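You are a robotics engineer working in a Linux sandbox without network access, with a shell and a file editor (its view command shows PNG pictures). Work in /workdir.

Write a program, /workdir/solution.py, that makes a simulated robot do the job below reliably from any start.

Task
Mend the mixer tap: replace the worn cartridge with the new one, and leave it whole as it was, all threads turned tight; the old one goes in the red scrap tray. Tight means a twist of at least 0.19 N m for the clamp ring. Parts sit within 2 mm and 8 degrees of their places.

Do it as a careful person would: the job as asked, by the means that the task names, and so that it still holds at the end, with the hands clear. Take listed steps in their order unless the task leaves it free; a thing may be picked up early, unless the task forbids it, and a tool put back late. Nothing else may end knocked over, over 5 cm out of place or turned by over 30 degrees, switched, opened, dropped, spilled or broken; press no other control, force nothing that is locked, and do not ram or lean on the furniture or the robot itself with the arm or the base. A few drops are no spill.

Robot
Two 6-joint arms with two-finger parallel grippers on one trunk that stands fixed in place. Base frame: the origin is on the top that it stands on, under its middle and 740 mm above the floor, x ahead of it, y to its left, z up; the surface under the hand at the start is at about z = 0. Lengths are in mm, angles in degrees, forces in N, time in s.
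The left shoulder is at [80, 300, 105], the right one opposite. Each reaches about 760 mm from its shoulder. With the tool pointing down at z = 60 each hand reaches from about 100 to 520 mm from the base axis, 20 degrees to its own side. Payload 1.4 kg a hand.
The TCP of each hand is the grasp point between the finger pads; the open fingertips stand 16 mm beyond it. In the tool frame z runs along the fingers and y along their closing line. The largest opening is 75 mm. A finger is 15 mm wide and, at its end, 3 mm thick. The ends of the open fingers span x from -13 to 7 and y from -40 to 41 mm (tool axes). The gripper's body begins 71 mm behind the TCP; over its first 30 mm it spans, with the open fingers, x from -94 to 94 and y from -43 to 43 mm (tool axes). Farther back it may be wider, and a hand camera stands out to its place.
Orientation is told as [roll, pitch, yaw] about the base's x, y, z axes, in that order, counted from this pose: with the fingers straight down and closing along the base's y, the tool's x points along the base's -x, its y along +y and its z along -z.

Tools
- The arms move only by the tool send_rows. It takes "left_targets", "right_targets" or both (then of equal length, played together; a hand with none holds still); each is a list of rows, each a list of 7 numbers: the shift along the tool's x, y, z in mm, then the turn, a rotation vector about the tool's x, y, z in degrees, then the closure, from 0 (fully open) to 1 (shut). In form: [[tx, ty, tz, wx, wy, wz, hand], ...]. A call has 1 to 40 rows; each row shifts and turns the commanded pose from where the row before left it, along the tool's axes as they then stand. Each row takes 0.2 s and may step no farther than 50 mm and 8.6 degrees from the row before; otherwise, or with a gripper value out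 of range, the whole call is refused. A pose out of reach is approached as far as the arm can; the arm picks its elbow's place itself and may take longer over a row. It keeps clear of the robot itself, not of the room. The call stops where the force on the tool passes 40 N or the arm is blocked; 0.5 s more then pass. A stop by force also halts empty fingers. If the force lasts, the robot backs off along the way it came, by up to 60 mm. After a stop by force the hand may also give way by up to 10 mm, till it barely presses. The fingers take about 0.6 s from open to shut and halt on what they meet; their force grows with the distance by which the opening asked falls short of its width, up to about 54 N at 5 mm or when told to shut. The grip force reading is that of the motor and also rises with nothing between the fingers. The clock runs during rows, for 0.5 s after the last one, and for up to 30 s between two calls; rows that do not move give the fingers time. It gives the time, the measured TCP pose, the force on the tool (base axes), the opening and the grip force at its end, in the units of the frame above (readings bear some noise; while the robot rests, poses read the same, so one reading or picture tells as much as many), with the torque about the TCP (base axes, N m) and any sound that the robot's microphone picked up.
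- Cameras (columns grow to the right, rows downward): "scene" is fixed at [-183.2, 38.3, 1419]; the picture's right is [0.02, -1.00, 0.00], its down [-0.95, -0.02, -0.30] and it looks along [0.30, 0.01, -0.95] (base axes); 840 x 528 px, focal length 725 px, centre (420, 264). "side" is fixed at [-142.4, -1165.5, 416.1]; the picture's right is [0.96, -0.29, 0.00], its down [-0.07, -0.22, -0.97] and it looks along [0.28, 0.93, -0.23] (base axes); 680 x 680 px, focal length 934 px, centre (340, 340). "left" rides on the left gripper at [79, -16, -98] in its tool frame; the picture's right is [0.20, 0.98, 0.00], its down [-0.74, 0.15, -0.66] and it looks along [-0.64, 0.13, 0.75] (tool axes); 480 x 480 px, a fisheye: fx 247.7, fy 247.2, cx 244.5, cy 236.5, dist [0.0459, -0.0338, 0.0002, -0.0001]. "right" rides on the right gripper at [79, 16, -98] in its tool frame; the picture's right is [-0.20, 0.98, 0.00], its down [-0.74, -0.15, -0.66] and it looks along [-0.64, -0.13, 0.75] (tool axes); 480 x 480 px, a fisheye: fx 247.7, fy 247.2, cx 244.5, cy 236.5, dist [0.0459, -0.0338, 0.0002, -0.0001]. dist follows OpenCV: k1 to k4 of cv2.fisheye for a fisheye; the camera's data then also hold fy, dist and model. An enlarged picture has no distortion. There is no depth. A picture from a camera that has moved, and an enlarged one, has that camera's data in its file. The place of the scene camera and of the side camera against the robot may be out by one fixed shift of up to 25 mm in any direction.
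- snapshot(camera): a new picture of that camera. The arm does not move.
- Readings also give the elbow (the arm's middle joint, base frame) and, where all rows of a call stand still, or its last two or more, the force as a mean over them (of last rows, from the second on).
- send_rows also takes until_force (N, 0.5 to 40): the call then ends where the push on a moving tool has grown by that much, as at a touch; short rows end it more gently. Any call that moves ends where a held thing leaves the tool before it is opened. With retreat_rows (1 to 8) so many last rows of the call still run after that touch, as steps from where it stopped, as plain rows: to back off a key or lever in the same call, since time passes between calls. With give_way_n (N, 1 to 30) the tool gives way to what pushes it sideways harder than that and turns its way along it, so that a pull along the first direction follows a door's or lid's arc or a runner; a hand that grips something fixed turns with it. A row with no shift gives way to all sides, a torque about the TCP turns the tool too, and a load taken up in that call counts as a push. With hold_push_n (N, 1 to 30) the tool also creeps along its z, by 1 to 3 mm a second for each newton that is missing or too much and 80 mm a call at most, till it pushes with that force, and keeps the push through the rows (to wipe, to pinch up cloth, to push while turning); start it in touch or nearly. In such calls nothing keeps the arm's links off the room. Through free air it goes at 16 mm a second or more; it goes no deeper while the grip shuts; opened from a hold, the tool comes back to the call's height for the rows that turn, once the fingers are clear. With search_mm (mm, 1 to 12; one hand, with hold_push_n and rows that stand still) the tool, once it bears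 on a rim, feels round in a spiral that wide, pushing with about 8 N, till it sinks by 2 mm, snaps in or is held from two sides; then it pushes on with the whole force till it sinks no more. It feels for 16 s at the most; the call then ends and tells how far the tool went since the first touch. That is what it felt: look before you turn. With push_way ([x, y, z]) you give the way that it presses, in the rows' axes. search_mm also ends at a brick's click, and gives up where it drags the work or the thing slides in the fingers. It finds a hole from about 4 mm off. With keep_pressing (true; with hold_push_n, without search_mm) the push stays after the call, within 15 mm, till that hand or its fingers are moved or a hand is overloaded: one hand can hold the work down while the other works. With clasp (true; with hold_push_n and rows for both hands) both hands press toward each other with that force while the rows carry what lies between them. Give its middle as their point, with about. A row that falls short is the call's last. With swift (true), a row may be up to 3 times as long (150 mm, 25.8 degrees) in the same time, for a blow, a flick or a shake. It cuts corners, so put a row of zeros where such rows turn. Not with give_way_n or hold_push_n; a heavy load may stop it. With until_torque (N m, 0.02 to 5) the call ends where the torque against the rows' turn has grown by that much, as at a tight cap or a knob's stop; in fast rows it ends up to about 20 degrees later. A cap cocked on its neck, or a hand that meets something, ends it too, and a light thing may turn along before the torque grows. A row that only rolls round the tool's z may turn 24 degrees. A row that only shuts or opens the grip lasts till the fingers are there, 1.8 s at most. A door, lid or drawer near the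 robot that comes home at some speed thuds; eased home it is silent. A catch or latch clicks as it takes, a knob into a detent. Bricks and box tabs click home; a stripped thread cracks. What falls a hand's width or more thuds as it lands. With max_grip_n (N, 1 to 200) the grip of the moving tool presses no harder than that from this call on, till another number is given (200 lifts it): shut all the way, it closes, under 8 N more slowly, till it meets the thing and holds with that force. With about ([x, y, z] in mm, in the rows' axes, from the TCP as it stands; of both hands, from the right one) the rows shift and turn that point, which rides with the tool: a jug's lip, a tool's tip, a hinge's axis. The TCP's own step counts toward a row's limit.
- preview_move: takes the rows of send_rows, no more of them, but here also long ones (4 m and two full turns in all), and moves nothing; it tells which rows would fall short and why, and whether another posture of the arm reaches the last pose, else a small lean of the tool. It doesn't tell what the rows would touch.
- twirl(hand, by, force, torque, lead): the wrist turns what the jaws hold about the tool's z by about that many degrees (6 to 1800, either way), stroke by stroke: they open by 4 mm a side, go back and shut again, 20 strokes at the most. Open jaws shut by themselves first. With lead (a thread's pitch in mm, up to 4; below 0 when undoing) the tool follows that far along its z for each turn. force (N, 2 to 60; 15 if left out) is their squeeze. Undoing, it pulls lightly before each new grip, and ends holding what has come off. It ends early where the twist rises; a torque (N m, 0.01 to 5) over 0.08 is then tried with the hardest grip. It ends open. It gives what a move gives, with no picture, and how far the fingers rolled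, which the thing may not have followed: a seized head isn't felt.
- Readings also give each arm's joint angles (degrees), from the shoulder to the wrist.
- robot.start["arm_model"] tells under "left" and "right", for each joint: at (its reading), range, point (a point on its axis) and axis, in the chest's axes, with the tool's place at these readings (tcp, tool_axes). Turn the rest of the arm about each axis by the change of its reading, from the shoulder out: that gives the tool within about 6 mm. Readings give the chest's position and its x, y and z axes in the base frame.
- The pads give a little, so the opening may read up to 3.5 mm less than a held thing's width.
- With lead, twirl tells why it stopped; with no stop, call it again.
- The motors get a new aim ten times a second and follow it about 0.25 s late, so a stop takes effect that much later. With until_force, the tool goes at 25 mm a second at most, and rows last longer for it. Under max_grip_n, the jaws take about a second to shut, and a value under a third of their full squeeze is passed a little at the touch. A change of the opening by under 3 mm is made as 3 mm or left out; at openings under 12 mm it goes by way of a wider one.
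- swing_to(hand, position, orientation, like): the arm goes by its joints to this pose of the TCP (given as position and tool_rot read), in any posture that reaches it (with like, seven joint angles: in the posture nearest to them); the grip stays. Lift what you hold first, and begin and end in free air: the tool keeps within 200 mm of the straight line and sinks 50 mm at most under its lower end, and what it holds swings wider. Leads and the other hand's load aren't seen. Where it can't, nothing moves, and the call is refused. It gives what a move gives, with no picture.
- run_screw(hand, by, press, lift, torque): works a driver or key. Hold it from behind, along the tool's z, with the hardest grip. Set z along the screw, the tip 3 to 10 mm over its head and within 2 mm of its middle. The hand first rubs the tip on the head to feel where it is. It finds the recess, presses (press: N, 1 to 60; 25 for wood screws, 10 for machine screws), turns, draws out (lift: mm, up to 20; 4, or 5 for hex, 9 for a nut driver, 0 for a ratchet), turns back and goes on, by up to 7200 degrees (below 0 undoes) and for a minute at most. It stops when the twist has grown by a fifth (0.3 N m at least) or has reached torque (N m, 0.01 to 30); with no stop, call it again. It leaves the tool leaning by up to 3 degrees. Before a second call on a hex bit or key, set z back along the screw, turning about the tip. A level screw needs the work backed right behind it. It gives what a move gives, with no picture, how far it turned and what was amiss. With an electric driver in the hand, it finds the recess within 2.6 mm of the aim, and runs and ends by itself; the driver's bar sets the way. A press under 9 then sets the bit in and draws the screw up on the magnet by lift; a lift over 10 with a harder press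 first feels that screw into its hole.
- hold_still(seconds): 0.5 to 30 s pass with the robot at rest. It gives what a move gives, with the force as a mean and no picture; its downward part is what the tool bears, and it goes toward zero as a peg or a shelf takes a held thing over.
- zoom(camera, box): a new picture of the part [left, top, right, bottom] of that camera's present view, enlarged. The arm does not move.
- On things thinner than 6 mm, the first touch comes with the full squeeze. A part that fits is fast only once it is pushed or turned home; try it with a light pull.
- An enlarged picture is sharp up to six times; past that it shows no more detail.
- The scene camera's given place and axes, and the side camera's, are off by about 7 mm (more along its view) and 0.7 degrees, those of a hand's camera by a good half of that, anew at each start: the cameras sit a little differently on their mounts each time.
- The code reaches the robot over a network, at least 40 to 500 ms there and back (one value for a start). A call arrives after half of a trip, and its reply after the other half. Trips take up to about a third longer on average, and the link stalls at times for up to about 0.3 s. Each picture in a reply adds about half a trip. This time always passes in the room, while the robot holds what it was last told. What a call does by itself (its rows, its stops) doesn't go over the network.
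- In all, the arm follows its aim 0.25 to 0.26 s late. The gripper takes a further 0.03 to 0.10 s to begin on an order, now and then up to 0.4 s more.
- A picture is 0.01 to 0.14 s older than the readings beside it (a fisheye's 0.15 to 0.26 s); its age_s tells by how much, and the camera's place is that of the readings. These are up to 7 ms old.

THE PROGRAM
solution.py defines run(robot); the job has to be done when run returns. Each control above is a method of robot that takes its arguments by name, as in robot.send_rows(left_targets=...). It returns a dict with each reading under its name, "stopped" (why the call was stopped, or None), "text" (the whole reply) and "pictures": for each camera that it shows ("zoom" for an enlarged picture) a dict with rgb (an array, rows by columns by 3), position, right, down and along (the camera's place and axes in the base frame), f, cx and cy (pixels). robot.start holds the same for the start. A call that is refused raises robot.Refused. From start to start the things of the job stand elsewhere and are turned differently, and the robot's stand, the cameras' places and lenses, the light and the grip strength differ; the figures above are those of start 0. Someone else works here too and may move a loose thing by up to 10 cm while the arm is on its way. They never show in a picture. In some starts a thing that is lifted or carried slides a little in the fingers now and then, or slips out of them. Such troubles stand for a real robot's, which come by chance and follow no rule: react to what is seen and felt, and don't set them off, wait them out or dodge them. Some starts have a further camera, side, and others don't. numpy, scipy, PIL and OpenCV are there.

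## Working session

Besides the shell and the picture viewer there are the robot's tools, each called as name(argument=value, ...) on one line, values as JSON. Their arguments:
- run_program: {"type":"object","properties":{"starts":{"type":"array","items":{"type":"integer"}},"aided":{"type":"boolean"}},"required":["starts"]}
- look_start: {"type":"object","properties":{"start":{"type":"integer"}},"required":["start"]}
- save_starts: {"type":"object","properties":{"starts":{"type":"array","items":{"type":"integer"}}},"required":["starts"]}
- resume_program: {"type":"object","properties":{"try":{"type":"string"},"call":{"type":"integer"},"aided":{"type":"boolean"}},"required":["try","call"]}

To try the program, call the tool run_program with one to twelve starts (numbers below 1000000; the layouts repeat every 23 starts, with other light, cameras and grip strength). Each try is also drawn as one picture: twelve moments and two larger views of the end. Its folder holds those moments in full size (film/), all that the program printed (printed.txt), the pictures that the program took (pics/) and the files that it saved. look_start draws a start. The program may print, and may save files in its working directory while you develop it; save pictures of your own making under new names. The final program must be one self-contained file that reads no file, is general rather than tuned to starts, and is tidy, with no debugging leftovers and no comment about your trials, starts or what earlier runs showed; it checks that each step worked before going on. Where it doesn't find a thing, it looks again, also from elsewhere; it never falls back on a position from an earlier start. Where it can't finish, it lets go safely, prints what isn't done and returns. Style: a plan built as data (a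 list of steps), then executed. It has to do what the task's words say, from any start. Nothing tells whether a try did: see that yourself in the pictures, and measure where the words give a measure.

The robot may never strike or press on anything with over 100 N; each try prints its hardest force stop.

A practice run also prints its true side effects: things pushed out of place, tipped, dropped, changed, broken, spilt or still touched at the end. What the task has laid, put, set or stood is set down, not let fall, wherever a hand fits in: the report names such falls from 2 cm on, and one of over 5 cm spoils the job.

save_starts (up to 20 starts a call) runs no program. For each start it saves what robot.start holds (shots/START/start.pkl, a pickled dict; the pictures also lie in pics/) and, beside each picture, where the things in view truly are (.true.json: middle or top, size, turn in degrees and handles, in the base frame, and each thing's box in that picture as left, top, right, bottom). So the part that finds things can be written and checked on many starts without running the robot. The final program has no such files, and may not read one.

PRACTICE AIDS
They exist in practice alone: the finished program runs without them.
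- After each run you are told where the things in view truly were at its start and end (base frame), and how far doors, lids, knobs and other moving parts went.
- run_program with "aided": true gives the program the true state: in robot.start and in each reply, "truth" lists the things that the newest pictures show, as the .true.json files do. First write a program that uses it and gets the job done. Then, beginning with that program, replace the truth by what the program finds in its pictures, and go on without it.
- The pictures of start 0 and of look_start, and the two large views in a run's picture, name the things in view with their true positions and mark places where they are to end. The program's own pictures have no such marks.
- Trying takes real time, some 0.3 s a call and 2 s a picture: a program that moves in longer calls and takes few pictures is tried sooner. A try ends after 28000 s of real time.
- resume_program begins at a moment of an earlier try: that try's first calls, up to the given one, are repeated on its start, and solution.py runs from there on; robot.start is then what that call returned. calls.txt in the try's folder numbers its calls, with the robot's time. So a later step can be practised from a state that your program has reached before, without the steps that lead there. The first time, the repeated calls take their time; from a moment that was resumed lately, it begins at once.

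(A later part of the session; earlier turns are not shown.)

View /workdir/v/a.png

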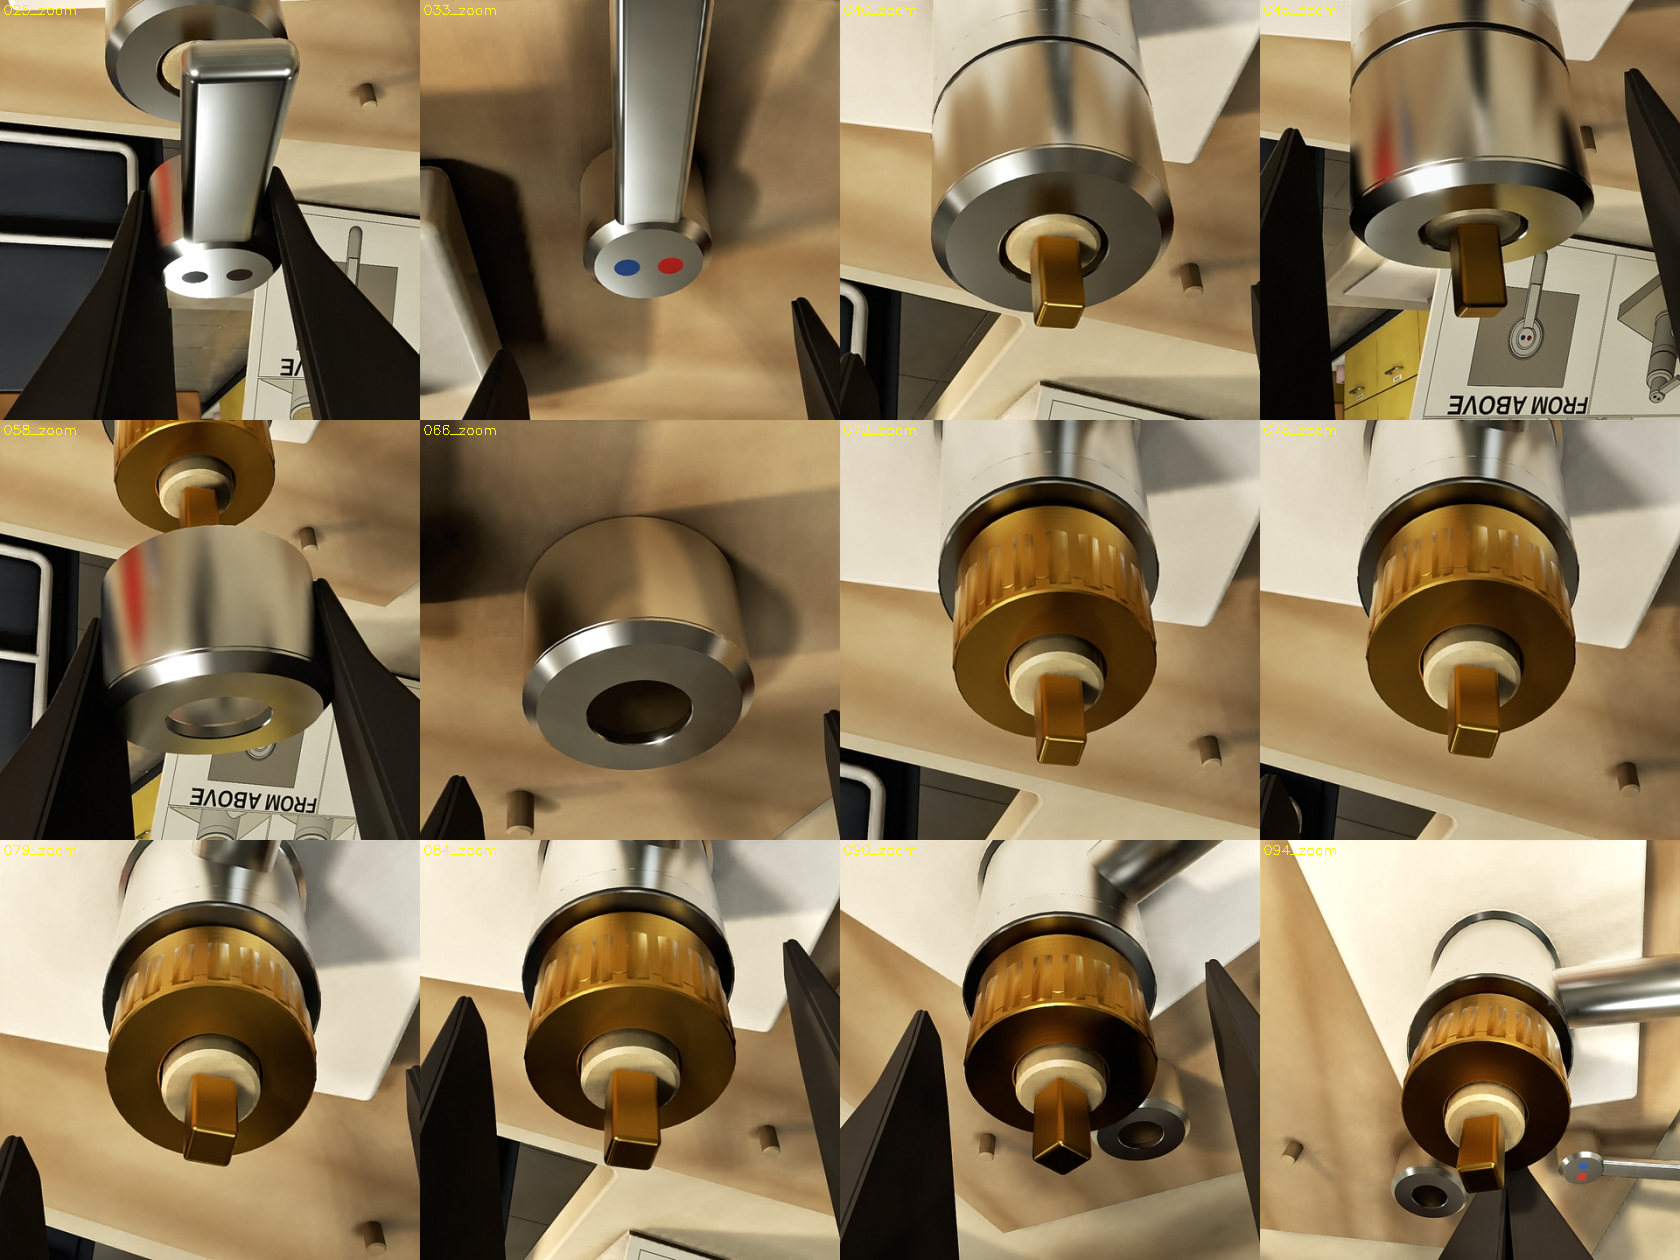

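```bash
cd /workdir; wc -l src/*.py dev/*.py; cat src/10_geometry.py src/20_shapes.py src/25_parts.py
```

```text
   76 src/10_geometry.py
  121 src/20_shapes.py
   24 src/25_parts.py
  193 src/30_fit.py
  164 src/40_arm.py
   43 dev/base.py
   15 dev/e1.py
   26 dev/e2.py
   23 dev/e3.py
   29 dev/e4.py
   37 dev/e5.py
   35 dev/geofit.py
   29 dev/kin.py
   10 dev/sheet.py
    9 dev/t1.py
   21 dev/t2.py
   10 dev/t3.py
   26 dev/t4.py
   34 dev/util.py
   31 dev/xbase.py
  956 total
import cv2
import numpy as np
from scipy.spatial.transform import Rotation

# ---------------------------------------------------------------- poses

X, Y, Z = np.eye(3)


def unit(v):
    return v / (np.linalg.norm(v, axis=-1, keepdims=True) + 1e-12)


def turn(rotvec):
    return Rotation.from_rotvec(rotvec, degrees=True).as_matrix()


def rotvec(matrix):
    return Rotation.from_matrix(matrix).as_rotvec(degrees=True)


def wrap(angle, period=360.0):
    return (angle + period / 2) % period - period / 2


def bearing(v):
    return float(np.degrees(np.arctan2(v[1], v[0])))


def heading(angle):
    return np.array([np.cos(np.radians(angle)), np.sin(np.radians(angle)), 0.0])


class Pose:
    """A rigid placement: p in mm and R as a matrix."""

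    def __init__(self, p=(0, 0, 0), R=None):
        self.p = np.array(p, float)
        self.R = np.eye(3) if R is None else np.array(R, float)

    def __mul__(self, other):
        return Pose(self.R @ other.p + self.p, self.R @ other.R)

    def __call__(self, points):
        return np.asarray(points, float) @ self.R.T + self.p

    @property
    def inv(self):
        return Pose(-self.R.T @ self.p, self.R.T)

    @property
    def yaw(self):
        return bearing(self.R[:, 0])

    @property
    def lean(self):
        return float(np.degrees(np.arccos(np.clip(self.R[2, 2], -1, 1))))

    def shifted(self, by):
        return Pose(self.p + by, self.R)

    def nudged(self, twist):
        return Pose(self.p + twist[:3], turn(twist[3:]) @ self.R)

    def twist_to(self, other):
        return np.r_[other.p - self.p, rotvec(other.R @ self.R.T)]


def upright(p, yaw=0.0):
    return Pose(p, turn(Z * yaw))


def raised(z, yaw=0.0):
    return upright(Z * z, yaw)


# ---------------------------------------------------------------- shapes and their outlines

def stroke(a, b, pitch):
    """Points and tangents along a straight edge."""
    n = max(2, int(np.linalg.norm(b - a) / pitch))
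    return a + np.outer((np.arange(n) + 0.5) / n, b - a), np.tile(unit(b - a), (n, 1))


class Lathe:
    """A turned solid: outer and inner are (radius, height) profiles from the bottom up."""

    def __init__(self, outer, inner=(), lines=(), plain=(), at=Pose()):
        self.outer, self.inner = np.array(outer, float), np.array(inner, float)
        self.circles = [c for c in (*outer, *inner, *lines) if c not in plain]
        self.at, self.back = at, at.inv

    def edges(self, eye, pitch):
        eye, found = self.back(eye), []
        for r, z in self.circles:
            n = max(20, int(2 * np.pi * r / pitch))
            a = np.arange(n) * 2 * np.pi / n
            found.append((np.c_[r * np.cos(a), r * np.sin(a), np.full(n, z)], np.c_[-np.sin(a), np.cos(a), 0 * a]))
        for (r0, z0), (r1, z1) in zip(self.outer, self.outer[1:]):
            if z1 - z0 < 1.5:
                continue
            c = (r0 + (r1 - r0) / (z1 - z0) * (eye[2] - z0)) / (np.hypot(eye[0], eye[1]) + 1e-9)
            for side in (-1, 1) if abs(c) < 1 else ():
                out = heading(bearing(eye) + side * np.degrees(np.arccos(c)))
                found.append(stroke(out * r0 + Z * z0, out * r1 + Z * z1, pitch))
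        return [(self.at(p), t @ self.at.R.T) for p, t in found]

    def holds(self, points, margin):
        q = self.back(points)
        r, z = np.hypot(q[..., 0], q[..., 1]), q[..., 2]
        inside = (z > self.outer[0, 1] - margin) & (z < self.outer[-1, 1] + margin)
        inside &= r < np.interp(z, self.outer[:, 1], self.outer[:, 0]) + margin
        if len(self.inner):
            inside &= r > np.interp(z, self.inner[:, 1], self.inner[:, 0], left=None) - margin
        return inside


class Box:
    """A box with rounded edges; creases tells whether edges inside its outline show."""

    def __init__(self, size, at, rounding, creases=True):
        self.half, self.rounding, self.creases = np.array(size) / 2, rounding, creases
        self.at, self.back = at, at.inv

    def edges(self, eye, pitch):
        eye, core, found = self.back(eye), self.half - self.rounding, []
        for along, u, v in ((X, Y, Z), (Y, Z, X), (Z, X, Y)):
            for n1, n2 in ((u, v), (u, -v), (-u, v), (-u, -v)):
                mid = (n1 + n2) * core
                a, b = (eye - mid) @ n1, (eye - mid) @ n2
                if a * b < 0:
                    out = unit(n1 * abs(b) + n2 * abs(a))
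                elif a > 0 and self.creases:
                    out = unit(n1 + n2)
                else:
                    continue
                mid = mid + out * self.rounding
                found.append(stroke(mid - along * core, mid + along * core, pitch))
        return [(self.at(p), t @ self.at.R.T) for p, t in found]

    def holds(self, points, margin):
        beyond = np.abs(self.back(points)) - (self.half - self.rounding)
        return np.linalg.norm(np.maximum(beyond, 0), axis=-1) < self.rounding + margin


class Finger:
    """A gripper finger in the tool frame; sections are (z, far x, near x, inner y, outer y) from root to tip."""

    def __init__(self, sections, side, width):
        self.sections, self.side, self.pad = np.array(sections, float), side, width / 2

    def edges(self, eye, pitch):
        z, far, near, face, back = self.sections[1:].T
        inner = np.c_[far, self.side * (self.pad + face), z]
        outer = np.c_[near, self.side * (self.pad + back), z]
        corners = [*inner, np.r_[near[-1], inner[-1, 1:]], *outer[::-1]]
        return [stroke(a, b, pitch) for a, b in zip(corners, corners[1:])]

    def holds(self, points, margin):
        if margin < 0:
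            return np.zeros(points.shape[:-1], bool)
        x, y, z = points[..., 0], points[..., 1] * self.side - self.pad, points[..., 2]
        far, near, face, back = (np.interp(z, self.sections[:, 0], self.sections[:, k]) for k in (1, 2, 3, 4))
        return ((z < self.sections[-1, 0] + margin) & (z > self.sections[0, 0])
                & (x > far - margin) & (x < near + margin) & (y > face - margin) & (y < back + margin))


def rod(a, b, radius):
    a, b = np.array(a, float), np.array(b, float)
    length, way = np.linalg.norm(b - a), unit(b - a)
    ends = [(radius, 0), (radius, length)]
    return Lathe(ends, plain=ends, at=Pose(a, np.c_[np.cross(Y, way), Y, way]))


class Placed:
    """Shapes set at a pose."""

    def __init__(self, shapes, at):
        self.shapes, self.at, self.back = shapes, at, at.inv

    def edges(self, eye, pitch):
        eye = self.back(eye)
        return [(self.at(p), t @ self.at.R.T) for s in self.shapes for p, t in s.edges(eye, pitch)]

    def holds(self, points, margin):
        q = self.back(points)
        return np.any([s.holds(q, margin) for s in self.shapes], axis=0)


def hidden(points, eye, solid, margin):
    """Which points the solid hides from the eye."""
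    steps = np.r_[0.6, 1.2, 2, 3, 4.5, np.arange(6, 40, 2.0), np.arange(40, 170, 4.0)]
    to_eye = eye - points
    steps = np.minimum(steps, np.linalg.norm(to_eye, axis=1)[:, None])
    return solid.holds(points[:, None] + unit(to_eye)[:, None] * steps[..., None], margin).any(axis=1)


# ---------------------------------------------------------------- the parts (mm; z up from each part's foot)
# The tap's x runs along its spout, the lever's along its blade, the cartridge's toward its notch.

def dot(y):
    return Lathe([(2.95, -0.01), (2.95, 0)], plain=[(2.95, -0.01)], at=Pose((0, y, 24.2)))


BODY = [Box((123.8, 150, 24.3), raised(12.15), 4.5, creases=False),
        Lathe([(28, 24.3), (28, 26.5), (25.5, 29), (25.5, 86.2), (24.5, 87.5)], plain=[(24.5, 87.5)]),
        rod((20, 0, 51.8), (85, 0, 63.5), 10.1)]
DOME = [Lathe([(25.5, 0), (25.5, 30), (22.5, 33)], inner=[(23, 0), (23, 30), (12, 30.01), (12, 33)],
              plain=[(23, 0), (23, 30)])]
LEVER = [Lathe([(15, 0), (15, 21.5), (12.5, 24.15)]),
         Box((60, 14, 5), Pose((39.6, 0, 23.5), turn(Y * -8)), 1.0, creases=False), dot(5), dot(-5)]
CARTRIDGE = [Lathe([(14, 0), (14, 4.5), (14.5, 4.51), (14.5, 33), (13.3, 34), (10, 34.01), (10, 41), (9, 42)],
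                   lines=[(14.5, 6.5), (14.5, 9.5), (14.5, 23.7), (14.5, 29.7)], plain=[(14, 4.5)]),
             Box((9, 9, 20), raised(50), 0.7)]
FINGER = [(-71, -50, 5.5, 1.8, 35), (-30, -48.1, 5.3, 1.8, 15.7), (-10.1, -31, 5.1, 0.95, 7.6), (16.6, -8.1, 5.1, -0.15, 2.7)]


def fingers(width):
    return [Finger(FINGER, side, width) for side in (1, -1)]
```

```bash
cd /workdir; cat src/30_fit.py src/40_arm.py
```

```text
# ---------------------------------------------------------------- fitting shapes to pictures

class View:
    """One picture with its camera."""
    BINS = 12

    def __init__(self, picture, shift=0.0):
        self.rgb = np.asarray(picture["rgb"])
        self.eye = np.array(picture["position"], float) + shift
        self.axes = np.array([picture[k] for k in ("right", "down", "along")], float)
        self.f = np.array([picture["f"], picture.get("fy", picture["f"])], float)
        self.centre = np.array([picture["cx"], picture["cy"]], float) - 0.5
        self.dist = np.array(picture["dist"]) if picture.get("model") == "fisheye" else None
        self.size = np.array(self.rgb.shape[1::-1])
        self.smooth = cv2.GaussianBlur(self.rgb.astype(np.float32), (0, 0), 0.8)
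        self._gaps = None

    def _bend(self, angle):
        return angle * (1 + sum(k * angle ** (2 * i + 2) for i, k in enumerate(self.dist)))

    def pixel(self, points):
        c = (np.asarray(points, float) - self.eye) @ self.axes.T
        if self.dist is None:
            return self.centre + self.f * c[..., :2] / np.maximum(c[..., 2:], 1e-3)
        r = np.linalg.norm(c[..., :2], axis=-1, keepdims=True) + 1e-9
        return self.centre + self.f * c[..., :2] / r * self._bend(np.arctan2(r, c[..., 2:]))

    def ray(self, pixels):
        q = (np.asarray(pixels, float) - self.centre) / self.f
        if self.dist is not None:
            r = np.linalg.norm(q, axis=-1, keepdims=True) + 1e-9
            angles = np.linspace(0, 1.4, 400)
            q = q / r * np.tan(np.interp(r, self._bend(angles), angles))
        return unit(np.concatenate([q, np.ones_like(q[..., :1])], axis=-1) @ self.axes)

    def on_level(self, pixels, z):
        ray = self.ray(pixels)
        return self.eye + ray * (z - self.eye[2]) / np.minimum(ray[..., 2:], -1e-3)

    def shows(self, pixels, border=3):
        inside = ((pixels > border) & (pixels < self.size - 1 - border)).all(axis=-1)
        if self.dist is not None:
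            inside &= np.linalg.norm(pixels - self.centre, axis=-1) < 1.06 * self.f[0]
        return inside

    def colours(self, pixels):
        u = np.asarray(pixels, np.float32).reshape(-1, pixels.shape[-2], 2)
        found = cv2.remap(self.smooth, u[..., 0], u[..., 1], cv2.INTER_CUBIC, borderMode=cv2.BORDER_REPLICATE)
        return found.reshape(*pixels.shape[:-1], 3)

    def scale(self, point):
        """Pixels per mm at a point."""
        ray = unit(point - self.eye)
        a = unit(np.cross(ray, self.axes[0]))
        ends = self.pixel(np.array([point + a, point + np.cross(ray, a)])) - self.pixel(point)
        return float(np.linalg.norm(ends, axis=1).mean())

    @property
    def gaps(self):
        """For each edge direction, every pixel's distance to the nearest such edge."""
        if self._gaps is None:
            soft = cv2.GaussianBlur(self.smooth, (0, 0), 0.7)
            gx, gy = (cv2.Scharr(soft, cv2.CV_32F, a, 1 - a) / 32 for a in (1, 0))
            xx, yy, xy = (gx * gx).sum(2), (gy * gy).sum(2), (gx * gy).sum(2)
            strength = np.sqrt((xx + yy + np.hypot(xx - yy, 2 * xy)) / 2)
            angle = np.arctan2(2 * xy, xx - yy) / 2
            self.faint = max(2.5, 2.5 * float(np.percentile(strength[self.rgb.max(2) > 25], 35)))
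            dx, dy = ((16 * strength * f(angle)).astype(np.int16) for f in (np.cos, np.sin))
            edge = cv2.Canny(dx, dy, 16 * self.faint, 32 * self.faint, L2gradient=True) > 0
            self._gaps = np.array([
                cv2.distanceTransform((~(edge & (np.abs(wrap(np.degrees(angle) - 180 * k / self.BINS, 180)) < 18)))
                                      .astype(np.uint8), cv2.DIST_L2, 3) for k in range(self.BINS)])
        return self._gaps


class Outline:
    """The visible edge points of a placed model in one view, and how they move with its pose."""

    def __init__(self, view, shapes, pose, screens, spacing):
        model = Placed(shapes, pose)
        self.view, self.scale = view, view.scale(pose.p)
        parts = [(p, t, np.full(len(p), i)) for i, shape in enumerate(shapes)
                 for p, t in Placed([shape], pose).edges(view.eye, max(0.6, spacing / self.scale))]
        points, tangents, part = (np.concatenate(a) for a in zip(*parts))
        keep = view.shows(view.pixel(points))
        keep[keep] = ~hidden(points[keep], view.eye, model, -0.12)
        for screen in screens:
            keep[keep] = ~hidden(points[keep], view.eye, screen, 0.8)
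        self.points, self.part, self.keep = points[keep], part[keep], keep
        self.at = view.pixel(self.points)
        rate = np.stack([(view.pixel(self.points + 0.01 * e) - self.at) / 0.01 for e in (X, Y, Z)], axis=-1)
        along = unit(np.einsum("nij,nj->ni", rate, tangents[keep]))
        self.normal = np.c_[-along[:, 1], along[:, 0]]
        spin = np.stack([np.cross(e, self.points - pose.p) for e in (X, Y, Z)], axis=-1) * np.pi / 180
        self.rate = np.concatenate([rate, rate @ spin], axis=-1)
        self.across = np.einsum("ni,nij->nj", self.normal, self.rate)

    def gaps(self, twists):
        """Distance of each point from a like edge, for each of many twists."""
        bins = np.round(np.arctan2(self.normal[:, 1], self.normal[:, 0]) / np.pi * View.BINS).astype(int) % View.BINS
        u, v = (np.clip(self.at[:, k] + twists @ self.rate[:, k].T + 0.5, 0, self.view.size[k] - 1).astype(int)
                for k in (0, 1))
        return self.view.gaps[bins, v, u]

    def offsets(self, reach):
        """How far along its normal the nearest edge lies from each point (nan for none)."""
        if not len(self.at):
            return np.zeros(0)
        steps = np.arange(-reach - 1, reach + 1.01, 0.5)
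        along = np.c_[self.normal[:, 1], -self.normal[:, 0]]
        line = self.at[:, None] + self.normal[:, None] * steps[:, None]
        profile = np.mean([self.view.colours(line + k * along[:, None]) for k in (-1.3, 0, 1.3)], axis=0)
        slope = np.linalg.norm(profile[:, 2:] - profile[:, :-2], axis=-1)
        a, b, c = slope[:, :-2], slope[:, 1:-1], slope[:, 2:]
        self.view.gaps
        peak = (b >= a) & (b > c) & (b > self.view.faint)
        where = steps[2:-2] + 0.25 * (a - c) / np.minimum(a - 2 * b + c, -1e-6)
        merit = np.where(peak, np.sqrt(b) * np.exp(-(where / reach) ** 2 * 2), 0)
        best = merit.argmax(axis=1)
        rows = np.arange(len(best))
        return np.where(merit[rows, best] > 0, where[rows, best], np.nan)


def doubt(pose, shift, lean=0.0, spin=0.0, sway=0.0, pivot=None, axes=np.eye(3)):
    """Covariance of a pose: shift and lean along and about the axes, spin about its own z, sway about a pivot."""
    spread = np.zeros((6, 10))
    spread[:3, :3] = axes * shift
    spread[3:, 3:6] = axes * lean
    spread[3:, 6] = pose.R[:, 2] * spin
    if sway:
        spread[3:, 7:] = np.eye(3) * sway
        spread[:3, 7:] = np.cross(np.eye(3), pose.p - pivot).T * np.radians(sway)
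    return spread @ spread.T + 1e-6 * np.eye(6)


class Fit:
    """A pose found in pictures, with the share of its edges that were seen (all, and shape by shape)."""

    def __init__(self, pose, cov, outlines, count):
        self.pose, self.cov, self.outlines = pose, cov, outlines
        met = np.concatenate([np.abs(o.offsets(3)) < max(1.0, 0.22 * o.scale) for o in outlines])
        part = np.concatenate([o.part for o in outlines])
        self.points = len(met)
        self.share = float(met.sum() / (len(met) + 5))
        self.shares = [float(met[part == i].sum() / ((part == i).sum() + 1)) for i in range(count)]


def search_pose(views, shapes, pose, cov, screens, rng):
    """Cross-entropy search for the pose whose outline lies on the pictures' edges."""
    centre, weight = pose, np.linalg.inv(cov)
    mean, spread = np.zeros(6), cov
    for stage in range(12):
        if stage % 4 == 0:
            anchor = mean
            outlines = [Outline(v, shapes, centre.nudged(anchor), screens, 9) for v in views]
            outlines = [o for o in outlines if len(o.at)]
            if not outlines:
                return pose
        twists = mean + rng.standard_normal((900 if stage else 3000, 6)) @ np.linalg.cholesky(spread).T
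        merit = -0.5 * np.einsum("ni,ij,nj->n", twists, weight, twists)
        for o in outlines:
            blur = max(1.2, 0.45 * np.sqrt(np.einsum("ni,ij,nj->", o.across, spread, o.across) / len(o.at)))
            merit += 0.6 * (1 / (1 + (o.gaps(twists - anchor) / blur) ** 2)).sum(axis=1)
        elite = twists[np.argsort(-merit)[:70]]
        mean = elite.mean(axis=0)
        spread = 0.8 * np.cov(elite.T) + 0.2 * spread
    return centre.nudged(mean)


def refine_pose(views, shapes, pose, expected, cov, screens):
    """Robust least squares on the edges nearest to the outline."""
    weight = np.linalg.inv(cov)
    for reach in (4, 3, 2.5):
        outlines = [Outline(v, shapes, pose, screens, 5) for v in views]
        across = np.concatenate([o.across for o in outlines])
        miss = np.concatenate([o.offsets(reach) for o in outlines])
        noise = np.concatenate([np.full(len(o.at), max(0.5, 0.1 * o.scale)) for o in outlines])
        seen = np.isfinite(miss)
        across, miss, noise, twist = across[seen], miss[seen], noise[seen], np.zeros(6)
        for _ in range(6):
            trust = 0.15 / (noise ** 2 + ((miss - across @ twist) * 2.5 / reach) ** 2)
            normal = across.T @ (across * trust[:, None]) + weight
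            twist = np.linalg.solve(normal, across.T @ (miss * trust) + weight @ pose.twist_to(expected))
        pose = pose.nudged(twist)
    return Fit(pose, np.linalg.inv(normal), [Outline(v, shapes, pose, screens, 5) for v in views], len(shapes))


def fit_pose(views, shapes, expected, cov, screens=(), tries=2):
    rng = np.random.default_rng(0)
    starts = [expected] + [search_pose(views, shapes, expected, cov, screens, rng) for _ in range(tries)]
    return max((refine_pose(views, shapes, s, expected, cov, screens) for s in starts), key=lambda f: f.share)


# ---------------------------------------------------------------- one arm

DOWN = np.diag([-1.0, 1.0, -1.0])
FULL_OPENING = 75.0


def attitude(azimuth, tilt):
    """The tool with its closing line level and its fingers tilted from straight down toward the azimuth."""
    return turn(Z * azimuth) @ turn(Y * -tilt) @ DOWN


class Kinematics:
    JOINTS = [0, 1, 3, 4, 5, 6]

    def __init__(self, start, side):
        model = start["arm_model"][side]
        chest = Pose(start["chest position"], np.array(start["chest axes"]).T)
        self.rest, self.limits, points, axes = (np.array(model[k])[self.JOINTS] for k in ("at", "range", "point", "axis"))
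        self.points, self.axes = chest(points), unit(axes @ chest.R.T)
        self.tool = chest * Pose(model["tcp"], Rotation.from_matrix(np.array(model["tool_axes"]).T).as_matrix())
        self.foot = self.points[0] * (1, 1, 0)

    def chain(self, q):
        """The tool's pose, and each joint's place and axis."""
        link, points, axes = Pose(), [], []
        for point, axis, R in zip(self.points, self.axes, turn(self.axes * (q - self.rest)[:, None])):
            points.append(link(point))
            axes.append(link.R @ axis)
            link = link * Pose(point - R @ point, R)
        return link * self.tool, np.array(points), np.array(axes)

    def solve(self, pose):
        """Joint angles for a pose, and how many degrees they keep from their ends (below 0: out of reach)."""
        azimuth = bearing(pose.p - self.foot)
        spin = wrap(bearing(pose.R[:, 1]) - 90 - azimuth)
        q = np.array([azimuth * self.axes[0, 2], 0, 105, 60, 90, spin * np.sign(self.axes[5, 2])])
        for _ in range(40):
            tool, points, axes = self.chain(q)
            miss = tool.twist_to(pose)
            if np.abs(miss).max() < 0.02:
                return q, float(np.minimum(q - self.limits[:, 0], self.limits[:, 1] - q).min())
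            rate = np.r_[np.cross(axes, tool.p - points).T * np.pi / 180, axes.T]
            step = np.linalg.solve(rate.T @ rate + 1e-3 * np.eye(6), rate.T @ miss)
            q = q + step * min(1.0, 25 / np.abs(step).max())
        return q, -90.0


class Arm:
    """Moves one hand and takes its pictures, allowing for the errors of its readings and its camera."""
    SHAKE = (4.0, -3.2, 2.5, -1.9, 1.3, -0.8, 0.4, 0.0)

    def __init__(self, robot, side):
        self.robot, self.side, self.reply = robot, side, robot.start
        self.joints = Kinematics(robot.start, side)
        self.closure = 0.0
        self.bias = np.eye(3)
        self.mount = Pose()
        self.lens = robot.start["pictures"][side]
        self.lens_pose = self.read

    def reading(self, name):
        return np.array(self.reply[f"{self.side}_{name}"], float)

    @property
    def read(self):
        R = Rotation.from_euler("xyz", self.reading("tool_rot"), degrees=True).as_matrix()
        return Pose(self.reading("position"), R @ DOWN)

    @property
    def width(self):
        return float(self.reading("grip_width"))

    def azimuth(self, point):
        return bearing(point - self.joints.foot)

    def error_at(self, point):
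        plane = turn(Z * self.azimuth(point))
        return plane @ self.bias @ plane.T

    @property
    def tool(self):
        read = self.read
        return Pose(read.p, self.error_at(read.p) @ read.R)

    def as_read(self, pose):
        return Pose(pose.p, self.error_at(pose.p).T @ pose.R)

    def correct(self, R):
        """The tool has turned out to stand turned by R from what was believed."""
        plane = turn(Z * self.azimuth(self.read.p))
        self.bias = plane.T @ R @ plane @ self.bias

    def margin(self, pose):
        return self.joints.solve(self.as_read(pose))[1]

    def call(self, name, **arguments):
        self.reply = getattr(self.robot, name)(**arguments)
        return self.reply["stopped"]

    def play(self, poses, **options):
        """Run through poses, given as readings and counted from the first."""
        steps = [a.inv * b for a, b in zip(poses, poses[1:])]
        rows = [[float(v) for v in (*s.p, *rotvec(s.R), self.closure)] for s in steps]
        for first in range(0, len(rows), 40):
            if self.call("send_rows", **{f"{self.side}_targets": rows[first:first + 40]}, **options):
                break
        return self.reply["stopped"]

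    def shaken(self, pose, size=1.0):
        """A dying shake about a pose, which frees the joints from their friction."""
        way = turn(Z * self.azimuth(pose.p)) @ np.array([1.0, 0.5, 0.6])
        return [pose.nudged(np.r_[way, 0, 0, 0.15] * a * size) for a in self.SHAKE]

    def line(self, goal, pace=20.0, shake=1.0, **options):
        """Go straight to a pose."""
        start = self.read
        twist = start.twist_to(self.as_read(goal))
        n = int(max(1, np.ceil(np.linalg.norm(twist[:3]) / pace), np.ceil(np.linalg.norm(twist[3:]) / 5)))
        poses = [start.nudged(twist * k / n) for k in range(n + 1)]
        return self.play(poses + (self.shaken(poses[-1], shake) if shake else []), **options)

    def shift(self, by, **options):
        return self.line(self.tool.shifted(by), **options)

    def swing(self, goal):
        """Go to a pose by the joints, starting and stopping gently."""
        start = self.read
        (a, _), (b, _) = self.joints.solve(start), self.joints.solve(self.as_read(goal))
        twist = np.abs(start.twist_to(self.as_read(goal)))
        n = int(np.ceil(max(3, np.linalg.norm(twist[:3]) / 22, np.abs(b - a).sum() / 6)))
        ease = (1 - np.cos(np.linspace(0, np.pi, n + 1))) / 2
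        poses = [self.joints.chain(a + (b - a) * (0.7 * e + 0.3 * k / n))[0] for k, e in enumerate(ease)]
        return self.play(poses + self.shaken(poses[-1]))

    def grip(self, opening, force=200.0):
        self.closure = float(np.clip(1 - opening / FULL_OPENING, 0, 1))
        self.play([Pose()] * 4, max_grip_n=force)

    def view_of(self, picture, read):
        """A picture taken at a reading, with its camera put where it is believed to be now."""
        fix = self.tool * self.mount.inv * read.inv
        axes = {k: fix.R @ picture[k] for k in ("right", "down", "along")}
        return View({**picture, **axes, "position": fix(picture["position"])})

    def snapshot(self):
        return self.view_of(self.robot.snapshot(camera=self.side)["pictures"][self.side], self.read)

    def zoom(self, centre, radius):
        """An enlarged picture of a ball."""
        lens = self.view_of(self.lens, self.lens_pose)
        box = frame(lens, centre, radius, 30)
        return self.view_of(self.robot.zoom(camera=self.side, box=box)["pictures"]["zoom"], self.read)

    def fingers(self):
        return Placed(fingers(self.width), self.tool)


def frame(view, centre, radius, least):
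    """The box in a view around a ball."""
    half = np.clip(radius * view.scale(centre), least, view.size.min() / 2 - 1)
    middle = np.clip(view.pixel(centre), half, view.size - half)
    return [int(v) for v in (*(middle - half), *(middle + half))]
```

```bash
cd /workdir; cat dev/xbase.py dev/e5.py dev/util.py dev/x.sh; cat runs/009_start21/calls.txt | tail -20
```

```text
import pickle
LOG=[]; OUT=open('log.txt','w')
np.set_printoptions(precision=1,suppress=True,linewidth=200)
def say(*a): print(*a,file=OUT,flush=True)
def truth(r): return {t['name']:t for t in r['truth']}
def show(a,tag=''):
    r=a.reply; say(tag,'t',r['clock'],a.read.p,'F',a.reading('wrist_force'),'T',r[a.side+'_wrist_torque'],'w',a.width,a.reading('grasp_force'),'|',r['stopped'] or '', [l for l in r['text'].split('\n') if not l.startswith(('left_','right_','chest','clock')) and 'allow a turn' not in l])
def strip(v):
    import copy; v=copy.copy(v); v.smooth=None; v._gaps=None; return v.__dict__
def keep(tag,views,**kw):
    LOG.append(dict(tag=tag,views=[strip(v) for v in views],**{k:((v.p,v.R) if isinstance(v,Pose) else v) for k,v in kw.items()})); pickle.dump(LOG,open('log.pkl','wb'))
def calibrate(a):
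    v=a.zoom(a.tool((0,0,0)),62); T=a.tool
    f=fit_pose([v],fingers(a.width),T,doubt(T,4,sway=.35,pivot=v.eye),tries=3)
    a.mount=a.mount*T.inv*f.pose; say('mount',a.mount.p,'%.2f'%f.share)
class Tap: pass
def see_tap(a,tap,shapes,top,wide=False,screens=(),tag='tap'):
    vs=[a.snapshot()]; scr=[a.fingers(),*screens]
    cov=doubt(tap.pose,8,spin=2,sway=3,pivot=a.tool.p) if wide else doubt(tap.pose,2.5,sway=.8,pivot=a.tool.p)
    f=fit_pose(vs,shapes,tap.pose,cov,scr)
    vs.append(a.zoom(f.pose((0,0,top)),42))
    f=fit_pose(vs,shapes,f.pose,doubt(f.pose,1.5,sway=.5,pivot=a.tool.p),scr,tries=1)
    keep(tag,vs,pose=f.pose,tool=a.tool,width=a.width)
    R=turn(Z*tap.yaw)@f.pose.R.T; p=a.tool.p
    a.correct(R); tap.pose=Pose(p+R@(f.pose.p-p),R@f.pose.R)
    say(tag,'share %.2f'%f.share,np.round(f.shares,2),tap.pose.p,'corr',rotvec(R),'bias',rotvec(a.bias))
    return f
def grasp(point,az,tilt,pinch=(-4,0,10)):
    R=attitude(az,tilt); return Pose(point-R@np.array(pinch,float),R)
def tr(a,*names):
    T=truth(a.robot.snapshot(camera='scene')); say({n:(T[n]['centre'],T[n]['yaw'],T[n]['tilt']) for n in T if any(k in n for k in names)})
def approach(a,tap,shapes,z,az,tilt,top,pinch=(-4,0,10),over=28,tag='tap'):
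    g=lambda dz: grasp(tap.pose((0,0,z+dz)),az,tilt,pinch)
    a.swing(g(over)); see_tap(a,tap,shapes,top,tag=tag)
    a.line(g(over)); a.line(g(0),pace=10); see_tap(a,tap,shapes,top,tag=tag); say('err',a.tool.twist_to(g(0)))
    a.line(g(0))
def pull(a,n):
    for k in range(n):
        p=a.read; a.play([p,p.shifted(Z*4),p.shifted(Z*8)]); show(a,'pull')
def park(a,spot,az,h,w,tag):
    keep(tag+'_held',[a.zoom(a.tool((0,0,10)),45)],tool=a.tool,width=a.width)
    a.swing(grasp(spot+Z*175,az,20)); a.line(grasp(spot+Z*(h+15),az,20))
    a.shift(-Z*30,pace=3,shake=0,until_force=5); show(a,'down')
    a.grip(w); a.shift(Z*45); keep(tag+'_parked',[a.zoom(spot+Z*15,45)],tool=a.tool,width=a.width,spot=spot); a.shift(Z*(130-h))
def run(robot):
    T=truth(robot.start); d=T['dome cover']; tap=Tap(); tap.yaw=d['yaw']-90; tap.pose=upright([*d['centre'][:2],8],tap.yaw)
    a=Arm(robot,'right'); az=a.azimuth(tap.pose.p)
    calibrate(a)
    a.swing(Pose([330,-290,215],attitude(0,25)))
    laz=tap.yaw+180+np.clip(wrap(az-tap.yaw-180),-12,12)
    full=[*BODY,Placed(DOME,raised(88)),Placed(LEVER,raised(122))]
    a.swing(grasp(tap.pose((0,0,180)),laz,20))
    see_tap(a,tap,full,130,True)
    approach(a,tap,full,133.5,laz,20,130)
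    a.grip(0); pull(a,5)
    S=[tap.pose.p+heading(az+90)*130, tap.pose.p+heading(az+45)*140, tap.pose.p+heading(az-90)*125]
    park(a,S[0],laz,11.5,60,'lever'); a.grip(75)
    approach(a,tap,full[:4],102,az,20,115,over=50,tag='dome')
    a.grip(0); show(a,'dome gripped'); pull(a,8)
    park(a,S[1],az,14,75,'dome')
    for dz,t in ((170,20),(150,10)):
        a.swing(grasp(tap.pose((0,0,dz)),az,t)); see_tap(a,tap,BODY,110,tag='ring')
    tr(a,'ring','dome')
    approach(a,tap,BODY,108,az,0,110,pinch=(0,0,0),over=35,tag='ring')
    for k in range(3):
        a.call('twirl',hand='right',by=-360,force=30,lead=-1.5); show(a,'twirl')
        tr(a,'ring'); keep('tw',[a.zoom(tap.pose((0,0,108)),45)],tool=a.tool,width=a.width,pose=tap.pose)
        if a.width<45: break
import sys,json,cv2,numpy as np,glob,pickle
sys.path.insert(0,'/workdir/dev')
def load(f):
    p=json.load(open(f[:-4]+'.json')); p={k:(np.array(v) if isinstance(v,list) else v) for k,v in p.items()}
    p['rgb']=cv2.imread(f)[:,:,::-1].copy(); return p
def rectify(p,c,rr,z0,z1,s=7,proj=None):
    d=np.array(c[:2])-p['position'][:2]; d/=np.linalg.norm(d); e=np.array([d[1],-d[0],0])
    r,z=np.meshgrid(np.arange(-rr,rr,1/s),np.arange(z1,z0,-1/s))
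    X=np.array([c[0],c[1],0])+r[...,None]*e+z[...,None]*np.array([0,0,1.])
    u=proj(p,X).astype(np.float32); im=cv2.remap(p['rgb'][:,:,::-1].copy(),u[...,0],u[...,1],cv2.INTER_CUBIC)
    ov=im.copy()
    for zz in range(int(np.ceil(z0/5)*5),int(z1),5):
        y=int(round((z1-zz)*s)); cv2.line(ov,(0,y),(im.shape[1],y),(255,0,255) if zz%10==0 else (255,255,0),1); cv2.putText(im,str(zz),(0,y),0,.4,(0,0,255),1);cv2.putText(ov,str(zz),(0,y),0,.4,(0,0,255),1)
    for x in range(-int(rr//5*5),int(rr),5):
        xx=int(round((x+rr)*s)); cv2.line(ov,(xx,0),(xx,im.shape[0]),(255,0,255) if x%10==0 else (255,255,0),1)
    return cv2.addWeighted(im,.7,ov,.3,0)
def src(*names):
    g={}
    for f in sorted(glob.glob('/workdir/src/*.py')):
        exec(compile(open(f).read(),f,'exec'),g)
    return g
def draw(o,up=2,crop=True):
    im=cv2.resize(o.view.rgb[:,:,::-1],None,fx=up,fy=up,interpolation=cv2.INTER_CUBIC)
    off=o.offsets(3)
    for u,d in zip(o.at,off):
        c=(0,255,0) if abs(d)<max(1,.22*o.scale) else (0,0,255)
        cv2.circle(im,tuple(int(x) for x in np.round(((u+.5)*up-.5)*8)),8,c,-1,cv2.LINE_AA,3)
    return im
def tile(I,cols,out):
    H=max(i.shape[0] for i in I);W=max(i.shape[1] for i in I)
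    I=[np.pad(i,((0,H-i.shape[0]),(0,W-i.shape[1]),(0,0))) for i in I]
    while len(I)%cols: I.append(I[0]*0)
    cv2.imwrite(out,np.vstack([np.hstack(I[j:j+cols]) for j in range(0,len(I),cols)]))
np.set_printoptions(precision=2,suppress=True,linewidth=160)
cat /workdir/src/[1-4]*.py /workdir/dev/xbase.py "$@" > /workdir/solution.py
55 106.0 s snapshot
56 106.5 s zoom
57 110.0 s send_rows
58 110.1 s snapshot
59 110.6 s zoom
60 111.1 s snapshot
61 114.5 s send_rows
62 114.6 s snapshot
63 115.1 s zoom
64 117.9 s send_rows
65 121.0 s send_rows
66 121.2 s snapshot
67 121.7 s zoom
68 124.5 s send_rows
69 163.7 s twirl
70 163.9 s snapshot
71 164.2 s zoom
72 193.0 s twirl
73 193.1 s snapshot
74 193.4 s zoom
```

```bash
cd /workdir; cat runs/009_start21/log.txt | cut -c1-700 | tail -22; ls runs/009_start21/pics | tail -30
```

```text
dome share 0.84 [0.9 0.9 0.8 0.8] [ 298.9 -111.7    9.4] corr [0.  0.1 0.1] bias [-0.4  1.2 -5.1]
err [-0.1  0.2  0.8 -0.1 -0.1 -0.1]
dome gripped t 70.9 [ 293.5 -114.6  120. ] F [ 0.9  0.  -0.5] T [-0.06, 0.0, 0.0] w 49.9 59.8 |  []
pull t 72.1 [ 293.5 -114.5  120.2] F [-2.1 -1.2 -8.4] T [0.07, -0.42, 0.0] w 49.9 59.9 |  []
pull t 73.1 [ 292.6 -115.1  131.5] F [-0.4 -1.2 -0.8] T [0.03, -0.02, 0.01] w 49.9 59.6 |  ['heard: pop']
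pull t 74.2 [ 292.8 -115.2  139.6] F [-0.9 -0.3 -0.6] T [0.0, -0.01, 0.04] w 49.9 60.4 |  []
pull t 75.3 [ 293.1 -115.1  148.7] F [-0.1 -0.8 -1.6] T [0.05, -0.01, 0.03] w 49.9 59.9 |  []
pull t 76.4 [ 293.9 -115.3  157.2] F [-0.6  0.3 -2.1] T [0.04, 0.0, 0.01] w 49.9 60.2 |  []
pull t 77.4 [ 293.4 -115.6  165.6] F [-1.3 -0.2 -1.2] T [0.02, -0.01, 0.01] w 49.9 60.0 |  []
pull t 78.5 [ 293.5 -115.3  175.2] F [-1.5 -0.9 -0.7] T [0.05, -0.01, 0.0] w 49.9 60.3 |  []
pull t 79.6 [ 293.9 -115.8  183.2] F [-1.  -1.2 -1.5] T [0.02, -0.01, 0.03] w 49.9 59.8 |  []
down t 92.1 [311.4  23.5  32.7] F [1.4 0.9 0.7] T [-0.02, 0.03, -0.01] w 49.9 59.8 | stopped in row 9 (right hand): the force on the tool changed by as much as was asked; the commanded pose now lies on the row's line, as far along as the tool got ["stopped in row 9 (right hand): the force on the tool changed by as much as was asked; the commanded pose now lies on the row's line, as far along as the tool got"]
ring share 0.80 [0.9 0.7 0.5] [ 299.1 -111.9    9.1] corr [-0.  -0.1 -0.2] bias [-0.5  1.1 -5.4]
ring share 0.80 [0.9 0.8 0.5] [ 298.7 -112.7    7.9] corr [-0.7 -0.5  0.2] bias [-1.4  1.1 -5.2]
{'clamp ring': ([296.0, -117.0, 111.0], -76.0, 0), 'dome cover': ([315.0, 21.0, 25.0], -76.0, 0)}
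ring share 0.75 [0.7 0.8 0.5] [ 297.7 -113.7    6.6] corr [-0.8 -0.6  0.2] bias [-2.4  1.  -5. ]
ring share 0.79 [0.9 0.8 0.5] [ 297.4 -112.8    6.8] corr [-0.1  0.   0.1] bias [-2.5  1.1 -4.9]
err [ 0.5  0.7  2.   0.2 -0.4 -0.2]
twirl t 163.7 [ 295.8 -108.9  110. ] F [-0.6 -1.5 -0.7] T [-0.02, 0.03, 0.05] w 74.9 0.1 | it turns too hard, or the strokes slip, at about 1.41 N m ['fingers rolled: -12.0', 'strokes: 2', 'stopped: it turns too hard, or the strokes slip, at about 1.41 N m']
{'clamp ring': ([295.0, -118.0, 111.0], -60.0, 0)}
twirl t 193.0 [282.5 -78.5 109.1] F [-0.2  1.4  0.8] T [-0.02, 0.03, 0.01] w 0.0 45.6 | the grip shut on nothing ['fingers rolled: -29.0', 'strokes: 2', 'stopped: the grip shut on nothing']
{'clamp ring': ([295.0, -118.0, 111.0], -60.0, 0)}
058_zoom.json
058_zoom.png
066_zoom.json
066_zoom.png
071_right.json
071_right.png
072_zoom.json
072_zoom.png
074_right.json
074_right.png
075_zoom.json
075_zoom.png
076_scene.json
076_scene.png
078_right.json
078_right.png
079_zoom.json
079_zoom.png
083_right.json
083_right.png
084_zoom.json
084_zoom.png
089_scene.json
089_scene.png
090_zoom.json
090_zoom.png
093_scene.json
093_scene.png
094_zoom.json
094_zoom.png
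```

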